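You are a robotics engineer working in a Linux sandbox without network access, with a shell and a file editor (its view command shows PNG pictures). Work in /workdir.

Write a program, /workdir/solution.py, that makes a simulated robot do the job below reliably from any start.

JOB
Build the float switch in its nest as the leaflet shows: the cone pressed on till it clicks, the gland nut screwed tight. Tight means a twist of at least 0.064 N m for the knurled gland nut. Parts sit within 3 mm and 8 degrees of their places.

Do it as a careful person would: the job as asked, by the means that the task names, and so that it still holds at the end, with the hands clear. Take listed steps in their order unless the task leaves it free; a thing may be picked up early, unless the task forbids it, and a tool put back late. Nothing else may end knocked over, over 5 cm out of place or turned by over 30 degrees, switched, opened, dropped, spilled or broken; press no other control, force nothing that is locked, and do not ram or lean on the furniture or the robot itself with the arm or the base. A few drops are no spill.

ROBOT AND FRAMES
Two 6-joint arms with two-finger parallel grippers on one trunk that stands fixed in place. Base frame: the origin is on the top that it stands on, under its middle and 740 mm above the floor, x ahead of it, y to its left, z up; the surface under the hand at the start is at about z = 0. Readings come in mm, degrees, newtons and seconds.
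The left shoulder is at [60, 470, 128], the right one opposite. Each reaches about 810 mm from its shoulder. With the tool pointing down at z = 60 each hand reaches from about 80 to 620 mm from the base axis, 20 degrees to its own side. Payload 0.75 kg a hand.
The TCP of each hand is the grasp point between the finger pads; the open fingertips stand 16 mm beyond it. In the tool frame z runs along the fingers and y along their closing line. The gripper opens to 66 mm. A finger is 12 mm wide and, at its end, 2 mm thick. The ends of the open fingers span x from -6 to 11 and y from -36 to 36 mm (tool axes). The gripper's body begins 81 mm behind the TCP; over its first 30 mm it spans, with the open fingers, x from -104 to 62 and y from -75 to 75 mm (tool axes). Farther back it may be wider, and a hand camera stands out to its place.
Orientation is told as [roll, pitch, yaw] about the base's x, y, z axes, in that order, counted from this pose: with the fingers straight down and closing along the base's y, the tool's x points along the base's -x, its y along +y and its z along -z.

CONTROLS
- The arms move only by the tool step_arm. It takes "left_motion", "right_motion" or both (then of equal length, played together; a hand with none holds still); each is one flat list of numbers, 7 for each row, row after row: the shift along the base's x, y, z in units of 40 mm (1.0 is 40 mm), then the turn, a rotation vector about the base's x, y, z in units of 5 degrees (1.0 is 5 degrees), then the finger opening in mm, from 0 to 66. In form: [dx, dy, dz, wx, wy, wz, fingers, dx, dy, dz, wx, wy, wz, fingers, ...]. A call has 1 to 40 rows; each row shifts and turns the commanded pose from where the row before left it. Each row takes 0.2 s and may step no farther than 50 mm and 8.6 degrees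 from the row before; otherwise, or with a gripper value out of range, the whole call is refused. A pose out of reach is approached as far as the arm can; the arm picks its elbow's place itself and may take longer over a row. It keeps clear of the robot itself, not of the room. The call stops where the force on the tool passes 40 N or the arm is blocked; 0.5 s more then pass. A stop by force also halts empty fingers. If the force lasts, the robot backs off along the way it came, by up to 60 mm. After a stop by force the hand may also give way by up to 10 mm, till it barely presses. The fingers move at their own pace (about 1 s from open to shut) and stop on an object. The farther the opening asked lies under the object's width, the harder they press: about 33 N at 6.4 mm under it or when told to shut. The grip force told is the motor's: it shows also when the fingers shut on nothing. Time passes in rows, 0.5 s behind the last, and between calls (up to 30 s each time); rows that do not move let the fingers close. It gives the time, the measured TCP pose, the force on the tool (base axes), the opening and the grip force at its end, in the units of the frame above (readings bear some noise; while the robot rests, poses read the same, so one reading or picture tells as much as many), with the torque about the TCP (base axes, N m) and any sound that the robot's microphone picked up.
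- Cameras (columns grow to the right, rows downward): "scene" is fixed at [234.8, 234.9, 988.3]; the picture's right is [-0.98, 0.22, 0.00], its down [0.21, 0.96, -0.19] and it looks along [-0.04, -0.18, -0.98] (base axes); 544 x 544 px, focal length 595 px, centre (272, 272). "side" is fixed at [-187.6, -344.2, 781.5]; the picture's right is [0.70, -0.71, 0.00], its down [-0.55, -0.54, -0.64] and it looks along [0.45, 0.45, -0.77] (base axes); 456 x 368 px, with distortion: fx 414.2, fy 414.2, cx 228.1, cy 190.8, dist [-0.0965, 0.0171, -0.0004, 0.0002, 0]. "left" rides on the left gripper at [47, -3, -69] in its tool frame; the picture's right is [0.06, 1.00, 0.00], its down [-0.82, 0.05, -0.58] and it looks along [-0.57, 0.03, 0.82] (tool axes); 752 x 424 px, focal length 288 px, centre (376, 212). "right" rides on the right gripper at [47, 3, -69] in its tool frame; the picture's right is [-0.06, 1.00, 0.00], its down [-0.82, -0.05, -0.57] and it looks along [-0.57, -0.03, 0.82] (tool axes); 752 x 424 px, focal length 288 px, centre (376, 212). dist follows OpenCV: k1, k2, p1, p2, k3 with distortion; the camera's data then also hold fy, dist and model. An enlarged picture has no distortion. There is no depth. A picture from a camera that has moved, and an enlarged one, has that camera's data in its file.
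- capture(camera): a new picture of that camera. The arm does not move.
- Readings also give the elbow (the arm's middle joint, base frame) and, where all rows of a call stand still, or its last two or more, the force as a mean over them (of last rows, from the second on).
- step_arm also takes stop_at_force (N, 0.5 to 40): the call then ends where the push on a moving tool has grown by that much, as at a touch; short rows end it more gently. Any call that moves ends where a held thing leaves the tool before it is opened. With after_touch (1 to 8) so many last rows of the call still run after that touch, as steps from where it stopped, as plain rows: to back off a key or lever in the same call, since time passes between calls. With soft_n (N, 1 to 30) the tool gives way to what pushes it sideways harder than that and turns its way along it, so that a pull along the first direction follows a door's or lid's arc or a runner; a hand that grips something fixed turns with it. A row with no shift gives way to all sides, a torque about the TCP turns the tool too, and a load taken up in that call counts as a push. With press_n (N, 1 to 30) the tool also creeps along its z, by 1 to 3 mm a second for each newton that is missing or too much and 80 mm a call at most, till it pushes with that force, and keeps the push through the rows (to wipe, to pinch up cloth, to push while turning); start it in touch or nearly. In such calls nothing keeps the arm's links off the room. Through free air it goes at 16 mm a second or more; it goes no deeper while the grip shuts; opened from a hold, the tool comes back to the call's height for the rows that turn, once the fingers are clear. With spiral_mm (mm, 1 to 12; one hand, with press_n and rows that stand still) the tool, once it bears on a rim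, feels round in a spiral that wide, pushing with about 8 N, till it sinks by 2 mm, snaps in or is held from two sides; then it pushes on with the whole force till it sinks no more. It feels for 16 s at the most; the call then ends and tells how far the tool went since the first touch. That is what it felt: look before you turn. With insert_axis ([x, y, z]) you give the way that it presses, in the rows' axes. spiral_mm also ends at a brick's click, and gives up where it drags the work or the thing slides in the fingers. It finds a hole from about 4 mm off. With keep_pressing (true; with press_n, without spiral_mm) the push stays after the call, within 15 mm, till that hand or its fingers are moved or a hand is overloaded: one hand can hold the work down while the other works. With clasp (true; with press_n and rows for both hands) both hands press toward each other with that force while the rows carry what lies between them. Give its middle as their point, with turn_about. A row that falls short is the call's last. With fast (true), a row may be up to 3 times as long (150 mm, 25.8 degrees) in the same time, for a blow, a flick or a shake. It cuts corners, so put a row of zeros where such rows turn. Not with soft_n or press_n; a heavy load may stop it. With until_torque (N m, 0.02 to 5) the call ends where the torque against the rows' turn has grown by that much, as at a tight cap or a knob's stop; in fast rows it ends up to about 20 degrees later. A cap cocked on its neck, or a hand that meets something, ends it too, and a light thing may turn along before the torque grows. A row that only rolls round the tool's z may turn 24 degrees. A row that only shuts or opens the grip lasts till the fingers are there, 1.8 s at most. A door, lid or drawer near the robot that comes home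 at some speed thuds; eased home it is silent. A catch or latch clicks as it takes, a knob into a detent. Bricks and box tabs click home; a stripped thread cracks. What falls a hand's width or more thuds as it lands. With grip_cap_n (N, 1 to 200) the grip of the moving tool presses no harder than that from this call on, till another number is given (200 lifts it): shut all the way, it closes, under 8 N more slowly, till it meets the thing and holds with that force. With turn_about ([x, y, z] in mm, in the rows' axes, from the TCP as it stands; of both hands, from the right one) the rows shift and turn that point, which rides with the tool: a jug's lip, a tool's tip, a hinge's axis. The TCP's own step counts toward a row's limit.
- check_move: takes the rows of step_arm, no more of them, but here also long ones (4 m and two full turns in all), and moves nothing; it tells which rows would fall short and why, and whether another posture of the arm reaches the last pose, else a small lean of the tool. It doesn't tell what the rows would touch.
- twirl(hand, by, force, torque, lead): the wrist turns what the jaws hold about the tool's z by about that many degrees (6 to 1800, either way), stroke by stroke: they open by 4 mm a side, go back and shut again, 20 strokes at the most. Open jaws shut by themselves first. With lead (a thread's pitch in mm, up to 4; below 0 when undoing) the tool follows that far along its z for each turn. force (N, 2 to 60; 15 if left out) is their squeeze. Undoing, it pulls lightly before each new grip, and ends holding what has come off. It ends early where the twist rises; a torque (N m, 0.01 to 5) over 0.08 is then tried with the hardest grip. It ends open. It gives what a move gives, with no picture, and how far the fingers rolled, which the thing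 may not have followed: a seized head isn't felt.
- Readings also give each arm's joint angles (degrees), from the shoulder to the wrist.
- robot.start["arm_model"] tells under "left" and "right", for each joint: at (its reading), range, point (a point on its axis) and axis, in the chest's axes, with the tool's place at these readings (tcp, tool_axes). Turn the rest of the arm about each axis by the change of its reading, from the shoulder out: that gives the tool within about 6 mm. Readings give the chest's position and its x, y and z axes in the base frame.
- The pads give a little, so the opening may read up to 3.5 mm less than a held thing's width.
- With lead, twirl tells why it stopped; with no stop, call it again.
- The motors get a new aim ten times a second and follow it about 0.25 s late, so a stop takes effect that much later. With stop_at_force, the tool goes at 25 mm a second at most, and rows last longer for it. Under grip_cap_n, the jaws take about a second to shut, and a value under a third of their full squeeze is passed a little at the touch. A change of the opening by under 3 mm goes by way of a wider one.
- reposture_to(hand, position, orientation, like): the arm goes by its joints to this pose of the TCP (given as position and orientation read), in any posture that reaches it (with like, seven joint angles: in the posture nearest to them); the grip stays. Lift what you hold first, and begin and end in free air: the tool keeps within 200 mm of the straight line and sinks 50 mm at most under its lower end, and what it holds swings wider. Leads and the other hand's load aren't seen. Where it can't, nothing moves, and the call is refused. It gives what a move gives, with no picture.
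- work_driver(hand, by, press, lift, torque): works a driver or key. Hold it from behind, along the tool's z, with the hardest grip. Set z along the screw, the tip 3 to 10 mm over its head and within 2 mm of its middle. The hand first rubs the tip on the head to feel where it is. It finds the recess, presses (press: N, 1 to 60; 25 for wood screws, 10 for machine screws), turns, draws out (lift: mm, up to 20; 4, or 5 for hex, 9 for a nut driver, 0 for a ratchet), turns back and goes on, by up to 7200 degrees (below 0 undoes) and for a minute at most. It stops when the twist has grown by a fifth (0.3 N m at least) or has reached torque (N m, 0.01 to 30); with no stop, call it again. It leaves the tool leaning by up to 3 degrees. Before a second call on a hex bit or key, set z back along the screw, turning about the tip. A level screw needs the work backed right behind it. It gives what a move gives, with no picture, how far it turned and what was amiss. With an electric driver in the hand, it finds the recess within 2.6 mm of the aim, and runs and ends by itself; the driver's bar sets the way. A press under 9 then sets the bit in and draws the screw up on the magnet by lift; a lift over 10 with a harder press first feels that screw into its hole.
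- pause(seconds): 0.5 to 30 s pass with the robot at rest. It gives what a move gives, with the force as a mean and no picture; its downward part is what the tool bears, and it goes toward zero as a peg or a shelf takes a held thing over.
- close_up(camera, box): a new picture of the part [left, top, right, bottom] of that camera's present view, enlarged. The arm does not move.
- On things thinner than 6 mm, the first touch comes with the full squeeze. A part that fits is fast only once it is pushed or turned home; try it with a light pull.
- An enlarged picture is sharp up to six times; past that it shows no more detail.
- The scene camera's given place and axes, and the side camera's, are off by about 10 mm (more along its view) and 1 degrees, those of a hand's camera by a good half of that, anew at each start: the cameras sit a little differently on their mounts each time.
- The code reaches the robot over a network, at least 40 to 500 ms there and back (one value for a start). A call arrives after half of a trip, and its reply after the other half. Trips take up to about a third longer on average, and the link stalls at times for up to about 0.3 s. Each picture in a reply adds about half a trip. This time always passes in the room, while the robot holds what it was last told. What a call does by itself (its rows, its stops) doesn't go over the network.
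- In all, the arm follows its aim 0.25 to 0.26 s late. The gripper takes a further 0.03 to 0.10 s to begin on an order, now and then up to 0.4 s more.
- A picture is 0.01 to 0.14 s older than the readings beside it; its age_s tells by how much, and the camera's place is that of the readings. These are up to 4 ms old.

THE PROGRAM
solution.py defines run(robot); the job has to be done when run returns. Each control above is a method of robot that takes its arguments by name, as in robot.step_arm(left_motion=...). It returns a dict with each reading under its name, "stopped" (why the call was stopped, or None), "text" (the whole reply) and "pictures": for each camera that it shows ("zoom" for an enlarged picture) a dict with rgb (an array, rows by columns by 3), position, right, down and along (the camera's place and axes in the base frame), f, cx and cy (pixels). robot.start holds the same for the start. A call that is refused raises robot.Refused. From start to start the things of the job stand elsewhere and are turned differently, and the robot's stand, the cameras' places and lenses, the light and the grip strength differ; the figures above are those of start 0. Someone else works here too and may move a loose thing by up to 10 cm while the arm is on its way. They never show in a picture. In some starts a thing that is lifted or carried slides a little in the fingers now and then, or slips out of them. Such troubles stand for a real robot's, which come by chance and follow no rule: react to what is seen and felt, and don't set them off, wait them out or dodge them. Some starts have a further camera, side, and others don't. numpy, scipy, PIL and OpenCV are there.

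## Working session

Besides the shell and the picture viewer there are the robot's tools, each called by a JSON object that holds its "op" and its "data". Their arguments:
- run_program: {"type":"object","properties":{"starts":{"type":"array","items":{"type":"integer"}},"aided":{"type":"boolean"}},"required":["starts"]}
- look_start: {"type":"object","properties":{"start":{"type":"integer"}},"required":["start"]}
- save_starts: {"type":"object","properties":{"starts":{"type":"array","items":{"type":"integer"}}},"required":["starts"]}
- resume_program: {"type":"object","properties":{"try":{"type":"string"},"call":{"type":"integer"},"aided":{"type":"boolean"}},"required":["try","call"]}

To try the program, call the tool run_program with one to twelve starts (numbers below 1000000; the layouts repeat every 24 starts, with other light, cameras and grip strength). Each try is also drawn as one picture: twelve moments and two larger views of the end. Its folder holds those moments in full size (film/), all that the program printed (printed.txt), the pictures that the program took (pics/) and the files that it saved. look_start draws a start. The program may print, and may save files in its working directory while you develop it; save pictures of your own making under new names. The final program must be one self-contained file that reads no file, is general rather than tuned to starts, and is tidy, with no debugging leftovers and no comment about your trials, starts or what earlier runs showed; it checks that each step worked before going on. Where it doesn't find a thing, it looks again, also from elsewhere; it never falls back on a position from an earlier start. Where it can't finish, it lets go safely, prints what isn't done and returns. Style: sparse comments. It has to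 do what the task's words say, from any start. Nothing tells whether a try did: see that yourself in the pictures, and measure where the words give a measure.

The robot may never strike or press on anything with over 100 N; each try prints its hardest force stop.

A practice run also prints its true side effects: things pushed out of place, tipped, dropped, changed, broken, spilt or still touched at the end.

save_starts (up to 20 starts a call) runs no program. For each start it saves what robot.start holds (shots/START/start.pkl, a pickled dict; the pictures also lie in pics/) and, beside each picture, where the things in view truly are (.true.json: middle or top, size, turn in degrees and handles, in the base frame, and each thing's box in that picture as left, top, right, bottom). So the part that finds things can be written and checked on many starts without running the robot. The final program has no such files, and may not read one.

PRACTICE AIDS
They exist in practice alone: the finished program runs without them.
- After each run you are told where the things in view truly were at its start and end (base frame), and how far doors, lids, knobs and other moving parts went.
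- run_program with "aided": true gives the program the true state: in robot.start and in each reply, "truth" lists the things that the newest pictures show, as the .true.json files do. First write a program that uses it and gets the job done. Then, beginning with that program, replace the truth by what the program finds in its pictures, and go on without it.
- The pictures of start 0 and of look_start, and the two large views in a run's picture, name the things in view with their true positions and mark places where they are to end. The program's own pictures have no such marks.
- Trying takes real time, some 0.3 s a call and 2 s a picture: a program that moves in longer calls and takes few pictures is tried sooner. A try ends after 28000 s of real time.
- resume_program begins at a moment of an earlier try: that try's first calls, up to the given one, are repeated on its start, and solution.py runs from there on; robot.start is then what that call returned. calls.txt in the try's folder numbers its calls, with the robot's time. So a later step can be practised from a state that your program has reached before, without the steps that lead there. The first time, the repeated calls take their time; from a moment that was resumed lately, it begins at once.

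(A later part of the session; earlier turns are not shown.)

```bash
cd /workdir; cat dev/a_geom.py dev/b_models.py dev/e_arm.py
```

```text
"""Builds the float switch: cup, ball guide, ball, switch carrier, gasket, cone, gland nut."""
import math
from collections import namedtuple
from functools import partial

import cv2
import numpy as np
from scipy import ndimage
from scipy.spatial import ConvexHull
from scipy.spatial.transform import Rotation

UP = np.array([0.0, 0.0, 1.0])
DOWN = np.diag([-1.0, 1.0, -1.0])
DEG = math.pi / 180


class Failed(Exception):
    pass


# ---------------------------------------------------------------- geometry

def turn(v):
    return cv2.Rodrigues(np.asarray(v, float))[0]


def unturn(R):
    return Rotation.from_matrix(R).as_rotvec()


def unit(v):
    return v / np.maximum(np.linalg.norm(v, axis=-1, keepdims=True), 1e-12)


def norm(v):
    return float(np.linalg.norm(v))


def wrap(a, period=2 * math.pi):
    return (a + period / 2) % period - period / 2


def swing(a, b):
    """The shortest rotation that takes direction a to direction b."""
    axis = np.cross(a, b)
    return turn(unit(axis) * math.atan2(norm(axis), a @ b))


def tilt_of(R):
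    return math.acos(min(1.0, max(-1.0, R[2, 2])))


class Pose:
    def __init__(self, p=(0, 0, 0), R=None):
        self.p = np.array(p, float)
        self.R = np.eye(3) if R is None else np.array(R, float)

    def __matmul__(self, other):
        return Pose(self.R @ other.p + self.p, self.R @ other.R)

    def __call__(self, points):
        return np.asarray(points, float) @ self.R.T + self.p

    def inv(self):
        return Pose(-self.R.T @ self.p, self.R.T)

    def shifted(self, d):
        return Pose(self.p + d, self.R)

    def moved(self, d):
        return Pose(self.p + d[:3], turn(d[3:]) @ self.R)

    def to(self, other):
        return np.r_[other.p - self.p, unturn(other.R @ self.R.T)]

    @property
    def yaw(self):
        return math.atan2(self.R[1, 0], self.R[0, 0])


def upright(p, yaw=0.0):
    return Pose(p, turn(UP * yaw))


def pointing_down(p, yaw, lean=0.0):
    return Pose(p, turn(UP * yaw) @ DOWN @ turn((0, lean, 0)))


class Lathe:
    """A solid of revolution. Its closed profile (r, z) runs anticlockwise; smooth corners show only in outline."""

    def __init__(self, colour, profile, smooth=()):
        self.colour = colour
        self.a = np.array(profile, float)
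        self.b = np.roll(self.a, -1, 0)
        self.normal = unit((self.b - self.a)[:, ::-1] * [1, -1])
        self.corner = unit(self.normal + np.roll(self.normal, 1, 0))
        self.smooth = smooth

    def edges(self, eye, step):
        """Points, tangents and outward normals of the creases and of the outline seen from eye."""
        out = []

        def add(rz, phi, n, tangent=None):
            c, s, o = np.cos(phi), np.sin(phi), np.ones_like(phi)
            t = [-s, c, 0 * o] if tangent is None else [tangent[0] * c, tangent[0] * s, tangent[1] * o]
            out.append(np.column_stack([rz[0] * c, rz[0] * s, rz[1] * o, *t, n[0] * c, n[0] * s, n[1] * o]))

        for i in np.flatnonzero(self.a[:, 0]):
            count = max(12, int(2 * math.pi * self.a[i, 0] / step))
            phi = np.arange(count) * 2 * math.pi / count
            if i in self.smooth:
                sight = np.column_stack([eye[0] * np.cos(phi) + eye[1] * np.sin(phi), eye[2] + 0 * phi]) - self.a[i]
                phi = phi[(sight @ self.normal[i]) * (sight @ self.normal[i - 1]) < 0]
            add(self.a[i], phi, self.corner[i])
        far, bearing = max(math.hypot(eye[0], eye[1]), 1e-6), math.atan2(eye[1], eye[0])
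        for a, b, n in zip(self.a, self.b, self.normal):
            if n[0] < 0.05:
                continue
            cos = (n @ a - n[1] * eye[2]) / (n[0] * far)
            if abs(cos) < 1:
                count = max(1, int(norm(b - a) / step))
                rz = (a + np.outer((np.arange(count) + 0.5) / count, b - a)).T
                for side in (-1, 1):
                    add(rz, np.full(count, bearing + side * math.acos(cos)), n, unit(b - a))
        return np.vstack(out)

    def depth(self, eye, rays):
        """How far each ray runs until it meets the solid."""
        best = np.full(len(rays), np.inf)
        dz, dd, od = rays[:, 2], (rays[:, :2] ** 2).sum(1), rays[:, :2] @ eye[:2]
        oo = eye[:2] @ eye[:2]
        with np.errstate(all="ignore"):
            for (r0, z0), (r1, z1) in zip(self.a, self.b):
                if z0 == z1:
                    t = (z0 - eye[2]) / dz
                    rr = oo + 2 * od * t + dd * t * t
                    hit = (rr >= min(r0, r1) ** 2) & (rr <= max(r0, r1) ** 2)
                    best = np.where(hit & (t > 0) & (t < best), t, best)
                elif r0 or r1:
                    k = (r1 - r0) / (z1 - z0)
                    r = r0 + k * (eye[2] - z0)
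                    qa, qb = dd - (k * dz) ** 2, od - r * k * dz
                    root = np.sqrt(qb * qb - qa * (oo - r * r))
                    for t in ((-qb - root) / qa, (-qb + root) / qa):
                        z = eye[2] + t * dz
                        hit = (z >= min(z0, z1)) & (z <= max(z0, z1))
                        best = np.where(hit & (t > 0) & (t < best), t, best)
        return best


class Sphere:
    def __init__(self, colour, radius, height):
        self.colour, self.radius, self.middle = colour, radius, UP * height

    def edges(self, eye, step):
        d = eye - self.middle
        k = self.radius / norm(d)
        phi = np.arange(0, 2 * math.pi, step / self.radius)
        R = swing(UP, unit(d))
        n = np.column_stack([np.cos(phi), np.sin(phi), 0 * phi]) * math.sqrt(1 - k * k) + UP * k
        t = np.column_stack([-np.sin(phi), np.cos(phi), 0 * phi])
        return np.hstack([self.middle + n @ R.T * self.radius, t @ R.T, n @ R.T])

    def depth(self, eye, rays):
        along = rays @ (self.middle - eye)
        inside = along ** 2 - norm(self.middle - eye) ** 2 + self.radius ** 2
        return np.where(inside > 0, along - np.sqrt(np.abs(inside)), np.inf)


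class Block:
    """The convex hull of some corners; lines names the corner pairs that show as edges."""

    def __init__(self, colour, corners, lines=()):
        self.colour, self.corners, self.lines = colour, np.array(corners, float), lines
        self.planes = np.unique(ConvexHull(self.corners).equations.round(6), axis=0)

    def edges(self, eye, step):
        out = [np.zeros((0, 9))]
        for i, j in self.lines:
            a, b = self.corners[i], self.corners[j]
            count = max(2, int(norm(b - a) / step))
            faces = np.abs(self.planes @ np.r_[(a + b) / 2, 1]) < 1e-3
            rest = np.r_[unit(b - a), unit(self.planes[faces, :3].sum(0))]
            out.append(np.hstack([a + np.outer((np.arange(count) + 0.5) / count, b - a), np.tile(rest, (count, 1))]))
        return np.vstack(out)

    def depth(self, eye, rays):
        slope = rays @ self.planes[:, :3].T
        t = -(self.planes @ np.r_[eye, 1]) / np.where(np.abs(slope) < 1e-9, 1e-9, slope)
        enter = np.where(slope < -1e-9, t, -np.inf).max(1)
        leave = np.where(slope >= -1e-9, t, np.inf).min(1)
        return np.where((enter < leave) & (enter > 0), enter, np.inf)


def box(colour, x, y, z0, z1, lines=None):
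    corners = [(sx * x, sy * y, z) for z in (z0, z1) for sx, sy in ((-1, -1), (1, -1), (1, 1), (-1, 1))]
    every = [(i, (i + 1) % 4) for i in range(4)] + [(i + 4, (i + 1) % 4 + 4) for i in range(4)]
    return Block(colour, corners, every + [(i, i + 4) for i in range(4)] if lines is None else lines)


def depth_of(things, eye, rays):
    """Distance along each ray to the nearest of things, a list of (solids, pose)."""
    best = np.full(len(rays), np.inf)
    for solids, pose in things:
        local_eye, local_rays = pose.inv()(eye), rays @ pose.R
        for solid in solids:
            best = np.minimum(best, solid.depth(local_eye, local_rays))
    return best


# ---------------------------------------------------------------- the things (mm, z = 0 at their foot)

SHAPES = {
    "nest": [box("grey", 55, 50, 0, 8), Lathe("grey", [(37, 8), (37, 19.3), (27.1, 19.3), (25.6, 17.8), (25.6, 8)])],
    "cup": [Lathe("orange", [(0, 0), (23.5, 0), (25, 1.5), (25, 14.5), (28, 14.5), (29.5, 16), (29.5, 34.2),
                             (26.3, 34.2), (26.3, 49), (25.3, 50), (23, 50), (23, 16), (14.3, 16), (14.3, 4), (0, 4)])],
    "guide": [Lathe("white", [(10.5, 0), (13, 0), (14, 0.8), (14, 49.2), (13, 50), (10.5, 50)])],
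    "ball": [Sphere("steel", 7.4, 13.5)],  # the part of it that doesn't mirror the mat
    "carrier": [Lathe("blue", [(14.3, 0), (19, 0), (19, 10.2), (0, 10.2), (0, 7), (14.3, 7)]),
                box("black", 13.8, 5.45, 10.2, 24.1)],
    "gasket": [Lathe("black", [(27.2, 0), (30, 0), (30, 8), (27.2, 8)])],
    "cone": [Lathe("orange", [(27, 0), (30, 0), (30, 26), (12.5, 49.4), (7.7, 49.4), (7.7, 59.3), (0, 59.3), (0, 45),
                              (27, 25)])],
    "nut": [Lathe("black", [(8, 0), (12.4, 0), (12.4, 13.5), (10.5, 17.1), (7.5, 19.4), (3.8, 20.6), (0, 21), (0, 12),
                            (8, 12)], smooth=(3, 4, 5))],
    "rest": [box("tan", 22, 22, 0, 12)],
    "mast": [Lathe("grey", [(0, 0), (49.5, 0), (49.5, 40), (44, 46), (0, 46)], smooth=(2, 3))],
}

# tips: the fingertips' height when they grip it; seat, mouth: its foot's height when home, and where it begins to enter
Part = namedtuple("Part", "title radius height tips width opening onto seat mouth")
PARTS = {
    "cup": Part("float cup", 29.5, 50, 38, 52.6, 66, "nest", 8, 19.3),
    "guide": Part("ball guide", 14, 50, 43, 28, 42, "cup", 12, 24),
    "ball": Part("steel ball", 10, 20, 5, 20, 31, "guide", 12, 62),
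    "carrier": Part("microswitch carrier", 19, 28, 5, 38, 52, "guide", 55, 62),
    "gasket": Part("gasket", 30, 8, 2, 60, 66, "cup", 42.2, 58),
    "cone": Part("cone", 30, 60, 51, 15.4, 30, "cup", 50, 58),
    "nut": Part("gland nut", 12.5, 22, 4, 24.4, 38, "cone", 100, 109.3),
}

# How things look from afar, in the order of the search: colour, level, inner and outer radius
BLOBS = {"nest": ("grey", 8, 0, 52), "cup": ("orange", 28, 0, 29), "cone": ("orange", 25, 0, 29),
         "carrier": ("blue", 8, 0, 19), "guide": ("white", 35, 0, 13), "rest": ("tan", 10, 0, 20),
         "nut": ("dark", 10, 0, 11), "gasket": ("dark", 4, 26.5, 30.5), "ball": ("steel", 12, 0, 7)}


def fingers(gap):
    """The two fingers in the tool frame, and the blocks that carry them."""
    solids = []
    for side in (-1, 1):
        corners = [(7.65, 0, 16), (-2.45, 0, 16), (7.65, 1.3, 16), (-2.45, 1.3, 16),
                   (16.4, 4.4, -29), (-18.4, 4.4, -29), (16.4, 21.95, -29), (-18.4, 21.95, -29)]
        root = [(x, y, z) for x, z in ((12, -26), (19, -40), (19, -60), (-20, -29), (-32, -66)) for y in (6, 50)]
        for points, lines in ((corners, ((0, 1), (1, 5), (2, 6))), (root, ())):
            solids.append(Block("black", (np.array(points) + [0, gap / 2, 0]) * [1, side, 1], lines))
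    return solids

# ---------------------------------------------------------------- moving an arm

class Arm:
    """Drives one arm in true poses: its joints' zero offsets, their play and their softness are made up for."""
    STIFFNESS = np.array([43, 265, 227, 10, 37, 10.4])

    def __init__(self, robot, side):
        self.robot, self.side = robot, side
        self.linkage = Linkage(robot.start["arm_model"][side], np.array(robot.start["chest position"]))
        self.offsets, self.slack, self.strain = np.zeros((3, 6))
        self.opening = 66.0
        self.held, self.hold, self.heard = None, None, False
        self.read(robot.start)
        self.command = Pose(self.told.p, DOWN if norm(unturn(self.told.R @ DOWN)) < 3 * DEG else self.told.R)

    def read_pose(self, told):
        self.told, self.q = told, self.linkage.joints(told)

    def read(self, reply):
        R = Rotation.from_euler("xyz", reply[self.side + "_orientation"], degrees=True).as_matrix() @ DOWN
        self.read_pose(Pose(reply[self.side + "_position"], R))
        self.gap, self.force = reply[self.side + "_finger_gap"], np.array(reply[self.side + "_force"])
        self.twist = reply[self.side + "_moment"][2]
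        return reply

    @property
    def pose(self):
        return self.linkage.chain(self.q + self.offsets)[0]

    @property
    def stance(self):
        return self.linkage.stance(self.pose)

    @property
    def lag(self):
        return wrap(self.linkage.joints(self.command) - self.q)

    def play(self, q):
        radius = self.linkage.upper * math.cos(q[1]) + self.linkage.fore * math.cos(q[1] - q[2])
        return np.array([0.11, radius / 440, 0.35, 0.1, 0.15, 0.1]) * DEG

    def rows_to(self, orders):
        """The rows that lead the joints' commands through orders, each with the command that it leaves."""
        rows, last = [], self.command
        for order in orders:
            aim = self.linkage.chain(order)[0]
            step = last.to(aim)
            rolls = norm(step[:3]) < 0.3 and norm(np.cross(step[3:], aim.R[:, 2])) < 0.1 * DEG
            count = math.ceil(max(norm(step[:3]) / 48, norm(step[3:]) / (22 if rolls else 8.4) / DEG, 1e-6))
            rows += [[*step[:3] / 40 / count, *step[3:] / (5 * DEG) / count, self.opening]] * count
            last = aim
        return rows

    def send(self, rows, **options):
        for k in range(0, len(rows), 40):
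            motion = [float(v) for row in rows[k:k + 40] for v in row]
            reply = self.read(self.robot.step_arm(**{self.side + "_motion": motion}, **options))
            self.heard |= "snap" in reply["text"] or "click" in reply["text"]
            line = [self.command]
            for row in rows[k:k + 40]:
                step = np.array(row[:6]) * np.repeat([40, 5 * DEG], 3)
                line += [line[-1].moved(step * (n + 1) / 8) for n in range(8)] if reply["stopped"] else [line[-1].moved(step)]
            if reply["stopped"]:
                # After a stop the command stays on the rows' line, as far along as the tool got.
                self.command = min(line, key=lambda pose: norm(pose.to(self.told) * np.repeat([1, 100], 3)))
                return False
            self.command = line[-1]
        return True

    def still(self, count):
        return [[0] * 6 + [self.opening]] * count

    def steer(self, goals, **options):
        """Moves the joints through goals, given as their readings."""
        orders, q, sag = [], self.q, self.lag - self.slack
        for goal in goals:
            goal = q + wrap(goal - q)
            self.slack = np.where(np.abs(goal - q) > 0.02 * DEG, np.sign(goal - q) * self.play(goal), self.slack)
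            orders.append(goal + sag + self.slack)
            q = goal
        return self.send(self.rows_to(orders) + self.still(1), **options)

    def glide(self, poses, **options):
        return self.steer([self.linkage.joints(pose) - self.offsets for pose in poses], **options)

    def straight(self, goal, pace=10.0, **options):
        """Moves in a line, by pace mm a row at most."""
        start = self.pose
        step = start.to(goal)
        count = math.ceil(max(norm(step[:3]) / pace, norm(step[3:]) / (6 * DEG), 1e-6))
        return self.glide([start.moved(step * (k + 1) / count) for k in range(count)], **options)

    def jacobian(self):
        tool, axes, places = self.linkage.chain(self.q + self.offsets)
        return np.hstack([np.cross(axes, tool.p - places), axes]).T

    def nudge(self, shift, pace=10.0, joints=(0, 1, 2)):
        """Shifts the tool a little while the wrist, which moves in jerks, keeps still."""
        change, rows = np.zeros(6), slice(len(joints))
        change[list(joints)] = np.linalg.solve(self.jacobian()[rows][:, joints], shift[rows])
        count = math.ceil(norm(shift) / pace + 1e-6)
        return self.steer([self.q + change * (k + 1) / count for k in range(count)])

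    def path(self, corners, goal):
        """Poses a row apart along corner stances, slow at each corner, from the present pose to goal."""
        stances = []
        for a, b in zip(corners, corners[1:]):
            d = np.abs(b - a)
            twist = math.hypot(b[0] + b[3] - a[0] - a[3], 2 * d[4])
            span = max(math.hypot(d[0] * max(a[1], b[1]), *d[1:3]) / 34, twist / (7.5 * DEG))
            count = math.ceil(span + 2.5)
            speeds = np.minimum(np.minimum(np.arange(count), np.arange(count)[::-1]) + 0.7, 3)
            stances += list(a + np.outer(np.cumsum(speeds) / speeds.sum(), b - a))
        first, final = self.linkage.pose(corners[0]).to(self.pose), self.linkage.pose(corners[-1]).to(goal)
        shares = (np.arange(len(stances)) + 1) / len(stances)
        return [self.linkage.pose(s).moved((1 - t) * first + t * final) for s, t in zip(stances, shares)]

    def settle(self, goal, tolerance, at=(0, 0, 0), slop=1.5):
        """Closes in on goal with the point at (in the tool's frame). It may end too low by slop."""
        for attempt in range(7):
            miss, twist = goal(at) - self.pose(at), norm(self.pose.to(goal)[3:])
            level = -1.0 < miss[2] < slop
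            if norm(miss) > 6 or twist > (1.0 + 0.2 * attempt) * DEG:
                self.straight(goal)
            elif norm(miss[:2]) > tolerance or not level:
                self.nudge(miss, joints=(0, 2) if level else (0, 1, 2))
            else:
                return
        if norm(goal(at) - self.pose(at)) > 5:
            raise Failed(f"the {self.side} hand doesn't get to its place")

    def bear(self, force, roll=0.0, pace=21 * DEG, **options):
        """Sets the downward push (N) of a tool that rests on something, then rolls it by pace a row."""
        strain = self.jacobian()[2] * -force / 1000 / self.STIFFNESS
        slack = self.slack.copy()
        slack[1:3] = (np.sign(strain) * self.play(self.q))[1:3]
        order, change = self.q + self.lag, strain + slack - self.strain - self.slack
        self.strain, self.slack = strain, slack
        count = math.ceil(norm(self.jacobian()[:3] @ change) / 5 - 0.05)
        orders = [order + change * (k + 1) / count for k in range(count)]
        steps = math.ceil(abs(roll) / pace)
        orders += [order + change + np.eye(6)[5] * roll * (k + 1) / steps for k in range(steps)]
        return self.send(self.rows_to(orders) + self.still(1), **options)

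    def set_fingers(self, opening):
        self.opening = opening
        self.send(self.still(2))
```

```bash
cd /workdir; cat dev/h_job.py
```

```text
# ---------------------------------------------------------------- the job

YAWS = np.arange(36) * 10 * DEG
LEANS = np.array([0, 12, -12, 24, -24, 34, -34]) * DEG
PITCH = 1.5
FREE_TURN = 5.7 * 360 * DEG  # the nut runs this far down the stub before it can bear
TWIST = 0.10  # N m beyond the friction of wrist and thread
CREEP = 5 * DEG  # the float turns along by about this much while the nut is screwed on


def grip_pose(name, place, yaw, lean):
    tips = PARTS[name].tips + 4 * abs(math.sin(lean))
    return pointing_down(place.p + UP * tips, yaw, lean) @ Pose((0 if name == "nut" else -1.5, 0, -16))


class Job:
    def __init__(self, robot):
        self.bench = Bench(robot)
        self.practised, self.tried, self.done = set(), [], []
        self.arm = self.bench.arms["left"]
        self.carried = None
        self.turned, self.twists, self.bearing = 0.0, [], False
        self.steps = [("finding the parts", self.begin), ("clearing the nest", self.clear_nest),
                      *((f"fitting the {part.title}", partial(self.add, name)) for name, part in PARTS.items()),
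                      ("tightening the gland nut", self.tighten)]

    # -- getting to know the bench

    def begin(self):
        bench = self.bench
        bench.sight_mast()
        bench.sight_leaflet()
        for arm in bench.arms.values():
            bench.sight_fingers(arm, bench.pictures[arm.side])
        bench.survey(["nest", *PARTS])
        if bench.missing("nest"):
            raise Failed("the nest isn't to be seen")

    def take(self, arm):
        """Gives the bench to one arm. Tells whether that arm knew its way already."""
        self.arm, known = arm, arm.side in self.practised
        self.bench.park(self.bench.other(arm))
        if not known:
            self.practise(arm)
        return known

    def practise(self, arm):
        """Looks at the nest from three sides, which shows the errors of this arm's joints and camera."""
        bench, taken, seen = self.bench, [], 0
        for far in (140, 105, 105, 170, 130, 200):
            poses = [pointing_down(bench.place("nest").p + UP * 10, yaw, lean) @ Pose((-5, 0, -far))
                     for yaw in YAWS for lean in LEANS]
            stances = np.array([arm.linkage.stance(pose) for pose in poses])
            clear = bench.room(arm).clearance(stances)
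            novelty = np.min([abs(wrap(stances[:, 3] - s[3])) + 2 * abs(stances[:, 4] - s[4]) for s in taken] or [0], 0)
            merit = np.minimum(clear, 35 if seen else 60) + 12 * np.minimum(novelty, 2) - 20 * abs(stances[:, 4])
            k = np.argmax(np.where(clear > 15, merit, clear - 100))
            if clear[k] < 10:
                continue
            bench.travel(arm, poses[k], comfort=50 if seen else 70)
            if not taken:
                bench.sight_fingers(arm)
            taken.append(stances[k])
            seen += bool(bench.sight(arm.side, "nest", 3))
            if seen == 3:
                self.practised.add(arm.side)
                bench.sight_leaflet()
                return
        raise Failed(f"the {arm.side} hand's camera doesn't make out the nest")

    # -- choosing a grip

    def clearances(self, arm, name, poses, rises, without):
        """The least clearance of each pose on its way straight up."""
        room = self.bench.room(arm, PARTS[name].opening, (None, None), without, alone=True)
        stances = np.array([arm.linkage.stance(pose) for pose in poses])
        return np.min([room.clearance(stances + [0, 0, rise, 0, 0]) for rise in rises], 0)

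    def pick_clearances(self, arm, name, place, lean):
        poses = [grip_pose(name, place, yaw, lean) for yaw in YAWS]
        if name not in self.bench.built:
            return self.clearances(arm, name, poses, (0, 12, 25, 50), [name])
        off_centre = place.p - self.bench.place("nest").p
        beside = np.array([36 - 5 * abs(off_centre[:2] @ pose.R[:2, 1]) for pose in poses])
        return np.minimum(self.clearances(arm, name, poses, (0, 12, 25, 50), ["nest", *self.bench.built]), beside)

    def seat(self, name):
        return self.bench.place("nest") @ upright(UP * PARTS[name].seat, CREEP)

    def hover(self, name):
        """How far over its seat a part clears what is built."""
        return max([20] + [PARTS[n].seat + PARTS[n].height for n in self.done]) + 20 - PARTS[name].seat

    def fit_clearances(self, arm, name, poses):
        rise = self.hover(name)
        return self.clearances(arm, name, poses, (0, rise / 2, rise), ["nest", *self.bench.built])

    def sweep(self, arm):
        """The widest run of rolls, first and last, in which a hand can turn the nut."""
        rolls = np.arange(155, -156, -10) * DEG
        bearing = arm.linkage.stance(self.seat("nut"))[0]
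        poses = [grip_pose("nut", self.seat("nut"), bearing + roll, 0) for roll in rolls]
        runs, count = ndimage.label(self.fit_clearances(arm, "nut", poses) > 12)
        rolls = max([rolls[:1]] + [rolls[runs == k + 1] for k in range(count)], key=len)
        return rolls[0], rolls[-1]

    def choose(self, name, place, to_fit=True):
        """The grip (arm, yaw, lean) that leaves most room at the part and at the nest, and that room."""
        options = []
        for arm in self.bench.arms.values():
            for lean in LEANS[:1 if to_fit and name in ("cone", "nut") else None]:
                room = pick = self.pick_clearances(arm, name, place, lean)
                if to_fit and pick.max() > -50:
                    there = self.fit_clearances(arm, name, [grip_pose(name, self.seat(name), y, lean) for y in YAWS])
                    steps = round((self.seat(name).yaw - place.yaw) / (10 * DEG))
                    turned = np.maximum(np.roll(there, -steps), np.roll(there, 18 - steps))
                    room = np.minimum(pick, turned if name == "carrier" else there.max())
                merit = np.minimum(room, 30) + 0.05 * pick - 30 * abs(lean) + 2 * (arm.side in self.practised)
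                for tried in self.tried:
                    if tried[0] is arm:
                        merit = merit - 12 * np.exp(-(wrap(YAWS - tried[1]) / 0.6) ** 2)
                k = np.argmax(merit)
                options.append((merit[k], room[k], (arm, YAWS[k], lean)))
        _, room, grip = max(options, key=lambda option: option[0])
        return grip, room

    # -- picking up and setting down

    def pick(self, name, to_fit=True):
        """Picks a part up. Tells whether the grip will also do at the nest."""
        bench, part = self.bench, PARTS[name]
        while True:
            if bench.missing(name):
                bench.survey([name])
            if bench.missing(name):
                raise Failed(f"the {part.title} isn't to be seen")
            planned = bench.place(name)
            (arm, yaw, lean), room = self.choose(name, planned, to_fit)
            if to_fit and room < 6:
                return self.pick(name, False)
            if room < 0:
                raise Failed(f"no hand gets at the {part.title}")
            if self.take(arm):
                break
        self.tried.append((arm, yaw))
        arm.opening = part.opening
        over = part.height - part.tips
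        bench.travel(arm, grip_pose(name, planned, yaw, lean).shifted(UP * max(over + 28, 62 - part.tips)))
        place = self.look_at(arm, name, 20)
        if norm((place.p - planned.p)[:2]) > 20:
            raise Failed(f"the {part.title} has been moved")
        arm.settle(grip_pose(name, place, yaw, lean).shifted(UP * (over + 7)), 2.0, slop=3)
        place = self.look_at(arm, name, 4)
        goal = grip_pose(name, place, yaw, lean)
        arm.settle(goal.shifted(UP * (over + 4)), 1.2, slop=6)
        arm.straight(goal.shifted(UP), 6)
        arm.settle(goal, 0.9)
        arm.set_fingers(0)
        hold = arm.pose.inv() @ upright(place.p, place.yaw)
        arm.held, arm.hold = name, hold.shifted([0, -hold(UP * part.tips)[1], 0])
        bench.loose.pop(name, None)
        bench.built.pop(name, None)
        self.check_hold(arm)
        arm.straight(arm.pose.shifted(UP * 25), 8)
        self.check_hold(arm)
        return to_fit

    def look_at(self, arm, name, margin):
        place = self.bench.sight(arm.side, name, margin)
        if not place:
            self.bench.loose.pop(name, None)
            raise Failed(f"the {PARTS[name].title} isn't where it was")
        return place

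    def check_hold(self, arm):
        part = PARTS[arm.held]
        if not part.width - 5 < arm.gap < part.width + 2:
            arm.held = None
            raise Failed(f"the {part.title} isn't in the fingers")

    def feel_hold(self, arm, view=None):
        """Measures how the part lies in the fingers."""
        name, part = arm.held, PARTS[arm.held]
        self.check_hold(arm)
        if name == "ball":
            return
        view = view or self.bench.view(arm.side, (arm.pose @ arm.hold)(cube(UP * part.height / 2, part.radius + 15)))
        tool, seen = arm.pose, view.camera
        hiders = [(solids, tool.inv() @ pose) for solids, pose in self.bench.hiders(arm.side, name, tool.p)]
        view.camera = tool.inv() @ seen
        found = refit(view, SHAPES[name], arm.hold, [1.5, 0.7, 1.5, 0.008, 0.012, 0.02], [5, 1, 5, 0.015, 0.12, 0.06], hiders)
        view.camera = seen
        if found.support > 0.3:
            arm.hold = found.pose

    def let_go(self, arm):
        part = PARTS[arm.held]
        arm.set_fingers(part.width + 4.5)
        arm.held = None
        arm.straight(arm.pose.shifted(UP * (part.height - part.tips + 20)), 6)

    def set_down(self, arm):
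        """Stands the held part on the mat, where it can be picked up for the nest."""
        bench, name, options = self.bench, arm.held, []
        self.feel_hold(arm)
        for spot in bench.free_spots()[:60:2]:
            poses = [upright(spot, yaw) @ arm.hold.inv() for yaw in YAWS]
            clear = self.clearances(arm, name, poses, (0, 25, 50), [])
            clear = np.minimum(clear, 40) - 2 * abs(np.array([arm.linkage.stance(p)[3] for p in poses]) - arm.stance[3])
            room = min(clear.max(), self.choose(name, Pose(spot))[1]) if clear.max() > 10 else clear.max() - 100
            options.append((room, upright(spot, YAWS[np.argmax(clear)])))
            if room > 25:
                break
        room, place = max(options or [(-999, None)], key=lambda option: option[0])
        if room < -100:
            raise Failed(f"there is no room to set the {PARTS[name].title} down")
        bench.travel(arm, place.shifted(UP * 25) @ arm.hold.inv())
        self.feel_hold(arm)
        arm.settle(place.shifted(UP * 5) @ arm.hold.inv(), 3.0, slop=4)
        arm.straight(place.shifted(-UP * 1.5) @ arm.hold.inv(), 2)
        self.check_hold(arm)
        felt = Fit(upright((arm.pose @ arm.hold).p * [1, 1, 0], place.yaw), information=np.diag([0.3, 0.3, 0, 0, 0, 300]))
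        bench.enter(arm.side, name, bench.calibration.camera(arm.side), felt, True)
        self.let_go(arm)
        self.look_at(arm, name, 12)

    # -- fitting

    def landmark(self, arm, view, name, target):
        """Gives a part's seat as this arm sees it, going by the nearest thing under it that shows well."""
        bench = self.bench
        shift = target.p - self.seat(name).p
        for mark in (n for n in dict.fromkeys([PARTS[name].onto, "cup", "nest"]) if n == "nest" or n in self.done):
            place = bench.place(mark)
            found = fit(view, SHAPES[mark], place.shifted(shift), [2.5, 2.5, 0.7, 0.005, 0.005, 0.01],
                        bench.hiders(arm.side, mark, place.p), 80)
            if found.support > 0.35 and found.count > 60:
                level = min(PARTS[name].mouth - place.p[2], 20 if mark == "nest" else PARTS[mark].height)
                x, y, _ = found.pose(UP * level)
                return Pose((x, y, PARTS[name].seat + (found.pose.p - place.p)[2] / 2), target.R)

    def take_aim(self, arm, target):
        """Looks at the held part and at what it goes into."""
        name, part = arm.held, PARTS[arm.held]
        foot = (arm.pose @ arm.hold).p
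        around = np.vstack([cube(foot + UP * part.height / 2, np.array([part.radius + 6] * 2 + [part.height / 2])),
                            cube(target.p * [1, 1, 0] + UP * 15, np.array([50, 50, 8]))])
        view = self.bench.view(arm.side, around)
        self.feel_hold(arm, view)
        target = self.landmark(arm, view, name, target)
        if not target:
            raise Failed(f"the seat of the {part.title} doesn't show")
        return target

    def bring(self, arm):
        """Carries the held part over its seat. Gives the seat's pose."""
        name, seat = arm.held, self.seat(arm.held)
        yaws = seat.yaw + np.array([0, math.pi]) if name == "carrier" else YAWS
        poses = [upright(seat.p, yaw) @ arm.hold.inv() for yaw in yaws]
        rolls = np.array([arm.linkage.stance(pose)[3] for pose in poses])
        clear = self.fit_clearances(arm, name, poses)
        if clear.max() < 2:
            raise Failed(f"this grip on the {PARTS[name].title} won't do at the nest")
        merit = np.minimum(clear, 45) - 2 * abs(rolls - arm.stance[3]) - 100 * (clear < 2)
        target = upright(seat.p, yaws[np.argmax(merit)])
        self.bench.travel(arm, target.shifted(UP * self.hover(name)) @ arm.hold.inv())
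        return self.take_aim(arm, target)

    def line_up(self, arm, target):
        """Holds the part just over the mouth of its seat, upright and centred."""
        name, part = arm.held, PARTS[arm.held]
        above = UP * (part.mouth - part.seat + 3.5)
        if self.hover(name) > above[2] + 15:
            arm.settle(target.shifted(UP * self.hover(name)) @ arm.hold.inv(), 1.5, arm.hold.p, 4)
        for tolerance in (1.0, 0.5, 0.5):
            arm.settle(target.shifted(above) @ arm.hold.inv(), tolerance, arm.hold.p, 2)
            before = target.p - arm.hold.p
            target = self.take_aim(arm, target)
            if norm(target.p - arm.hold.p - before) < 1.5:
                break
        arm.settle(target.shifted(above) @ arm.hold.inv(), 0.8 if name == "ball" else 0.45, arm.hold.p, 2.5)
        return target

    def insert(self, arm, target):
        """Lowers the part into its seat. Tells whether it got there."""
        name, part = arm.held, PARTS[arm.held]
        end = {"ball": part.mouth - 2, "nut": part.mouth - 2}.get(name, part.seat) - part.seat

        def short():
            return (arm.pose @ arm.hold).p[2] - target.p[2] - end

        mouth = target.shifted(UP * (part.mouth - part.seat - 1.5))
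        for _ in range(1 if name == "ball" else 4):
            arm.nudge(mouth.p - (arm.pose @ arm.hold).p, 1.5)
            miss = mouth.p - (arm.pose @ arm.hold).p
            if norm(miss[:2]) < 1.0 and miss[2] > -0.8:
                break
        if name != "ball":
            arm.straight(target.shifted(UP * (end - 1)) @ arm.hold.inv(), 2.5)
        for force in {"ball": (), "cone": (12, 22), "nut": (4,)}.get(name, (3, 8)):
            if arm.heard if name == "cone" else short() < 1.0:
                break
            arm.bear(force)
        if arm.strain.any():
            arm.bear(0)
        self.feel_hold(arm)
        return arm.heard if name == "cone" else short() < 2.8

    def fit_in(self, arm):
        name, part = arm.held, PARTS[arm.held]
        self.carried, arm.heard = name, False
        target = self.bring(arm)
        for _ in range(3):
            target = self.line_up(arm, target)
            if self.insert(arm, target):
                break
            arm.straight(target.shifted(UP * (part.mouth - part.seat + 6)) @ arm.hold.inv(), 4)
            target = self.take_aim(arm, target)
        else:
            raise Failed(f"the {part.title} doesn't go home")
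        self.let_go(arm)
        if not self.inspect(arm, name):
            raise Failed(f"the {part.title} doesn't sit in its place")

    def overlook(self, arm, name):
        """Takes the hand's camera over a part's seat, and then over it from other sides. Gives the pictures."""
        part, taken = PARTS[name], []
        top = self.bench.place("nest").p + UP * max(part.seat + part.height, part.mouth)
        poses = [pointing_down(top, yaw) @ Pose((-24, 0, -62)) for yaw in YAWS]
        stances = np.array([arm.linkage.stance(pose) for pose in poses])
        for _ in range(3):
            clear = self.bench.room(arm).clearance(stances)
            wish = np.min([abs(stances[:, 3] - roll) for roll in taken], 0) if taken else -abs(stances[:, 3] - arm.stance[3])
            k = np.argmax(np.where(clear > 20, np.minimum(wish, 1.5), clear - 100))
            taken.append(stances[k, 3])
            self.bench.travel(arm, poses[k])
            yield self.bench.view(arm.side, cube(top / [1, 1, 2], np.array([50, 50, top[2] / 2])))

    def inspect(self, arm, name):
        """Tells whether a part sits in its place. One that lies askew there is noted as such."""
        bench, part = self.bench, PARTS[name]
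        for view in self.overlook(arm, name):
            bench.built[name] = due = upright(UP * (part.seat + (self.nut_rise() if name == "nut" else 0)), CREEP)
            place = bench.place(name)
            seat = self.landmark(arm, view, name, self.seat(name))
            del bench.built[name]
            if not seat:
                continue
            place = place.shifted(seat.p - self.seat(name).p)
            if name == "ball":
                ring = np.array([(math.cos(a), math.sin(a), 0) for a in YAWS])
                inner, rim = (np.median(view.sample(view.project(place.p + points)[None])[..., 1])
                              for points in (ring * 3 + UP * 19, ring * 12 + UP * (part.mouth - part.seat)))
                found = Fit(place, float(inner > 0.3 * rim))
            else:
                found = refit(view, SHAPES[name], place, [1, 1, 1.2, 0.01, 0.01, 0.05], [3, 3, 6, 0.08, 0.08, 0.1],
                              bench.hiders(arm.side, name, place.p))
            if found.support > 0.33:
                home = norm(found.pose.p - place.p) < 2.8 and tilt_of(found.pose.R) < 6 * DEG
                if home and (name != "cone" or arm.heard):
                    bench.built[name] = due
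                    return True
                bench.built[name] = due @ place.inv() @ found.pose
        return False

    # -- the nut

    def nut_rise(self):
        return PITCH * max(FREE_TURN - self.turned, 0) / (2 * math.pi)

    def turn_nut(self, arm):
        """One stroke. The hand's push keeps the float from turning in its nest. Tells whether the nut is tight."""
        last, tight = self.sweep(arm)[1], False
        if not self.bearing:
            arm.bear(14)
            before = arm.stance[3]
            free = arm.bear(14, min(before - last, FREE_TURN - self.turned), until_torque=0.07)
            self.turned += before - arm.stance[3]
            self.bearing = not free or self.turned > FREE_TURN - 5 * DEG
            self.twists.append(arm.twist)
        if self.bearing:
            arm.bear(20)
        while self.bearing and not tight and arm.stance[3] > last:
            arm.send(arm.rows_to([arm.q + arm.lag + np.eye(6)[5] * 3.5 * DEG]))
            self.turned += 3.5 * DEG
            self.twists.append(arm.twist)
            tight = len(self.twists) > 3 and np.mean(self.twists[-3:]) > min(np.median(self.twists), 0.08) + TWIST
        arm.bear(0)
        return tight

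    def tighten(self):
        bench, nut = self.bench, PARTS["nut"]
        arm = max(bench.arms.values(), key=lambda a: np.subtract(*self.sweep(a)) * (1.6 if a is self.arm else 1))
        self.take(arm)
        first = self.sweep(arm)[0]
        yaw = arm.linkage.stance(self.seat("nut"))[0] + first
        arm.opening = nut.width + 10
        above = grip_pose("nut", self.seat("nut").shifted(UP * (self.nut_rise() + 30)), yaw, 0)
        bench.travel(arm, above)
        seat = self.landmark(arm, bench.view(arm.side, cube(above.p * [1, 1, 0.4], 55)), "nut", self.seat("nut"))
        if not seat:
            raise Failed("the cone doesn't show")
        arm.settle(grip_pose("nut", seat.shifted(UP * (self.nut_rise() + 18)), yaw, 0), 1.2, slop=4)
        while self.turned < 1.5 * FREE_TURN:
            arm.settle(grip_pose("nut", seat.shifted(UP * self.nut_rise()), yaw, 0), 1.0, slop=2)
            arm.set_fingers(0)
            if abs(arm.gap - nut.width + 1) > 3:
                raise Failed("the gland nut isn't in the fingers")
            tight = self.turn_nut(arm)
            arm.set_fingers(nut.width + 10)
            if tight:
                arm.straight(arm.pose.shifted(UP * 35), 6)
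                if not self.inspect(arm, "nut"):
                    raise Failed("the gland nut isn't down on the cone")
                return
            arm.bear(0, arm.stance[3] - first)
        raise Failed("the gland nut doesn't get tight")

    # -- the steps

    def back_off(self):
        """After a mishap: lifts the hand clear, and sets down what it holds."""
        arm = self.arm
        if not arm.held:
            arm.set_fingers(max(arm.opening, min(arm.gap + 8, 66)))
        if arm.pose.p[2] < 150:
            arm.straight(arm.pose.shifted(UP * min(160 - arm.pose.p[2], 50)), 6)
        if arm.held:
            self.set_down(arm)

    def attempt(self, step):
        """Does a step, and after a mishap does it again."""
        self.tried = []
        for again in range(5):
            try:
                if again:
                    self.back_off()
                return step()
            except Failed as mishap:
                print(f"Mishap: {mishap}. Trying again.")
        self.back_off()
        step()

    def clear_nest(self):
        if "ball" in self.bench.built:
            self.pick("ball", False)
            self.set_down(self.arm)

    def add(self, name):
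        if not (self.carried == name and self.bench.missing(name) and self.inspect(self.arm, name)):
            self.carried = None
            if not self.pick(name):
                self.set_down(self.arm)
                self.pick(name)
            self.fit_in(self.arm)
        self.done.append(name)

    def run(self):
        while self.steps:
            try:
                self.attempt(self.steps[0][1])
            except (Failed, self.bench.robot.Refused) as mishap:
                print(f"Giving up: {mishap}. Not done: {', '.join(title for title, _ in self.steps)}.")
                break
            self.steps.pop(0)
        for withdraw in (self.back_off, partial(self.bench.park, self.arm)):
            try:
                withdraw()
            except (Failed, self.bench.robot.Refused) as mishap:
                print(f"The hand isn't clear: {mishap}.")


def run(robot):
    Job(robot).run()
```

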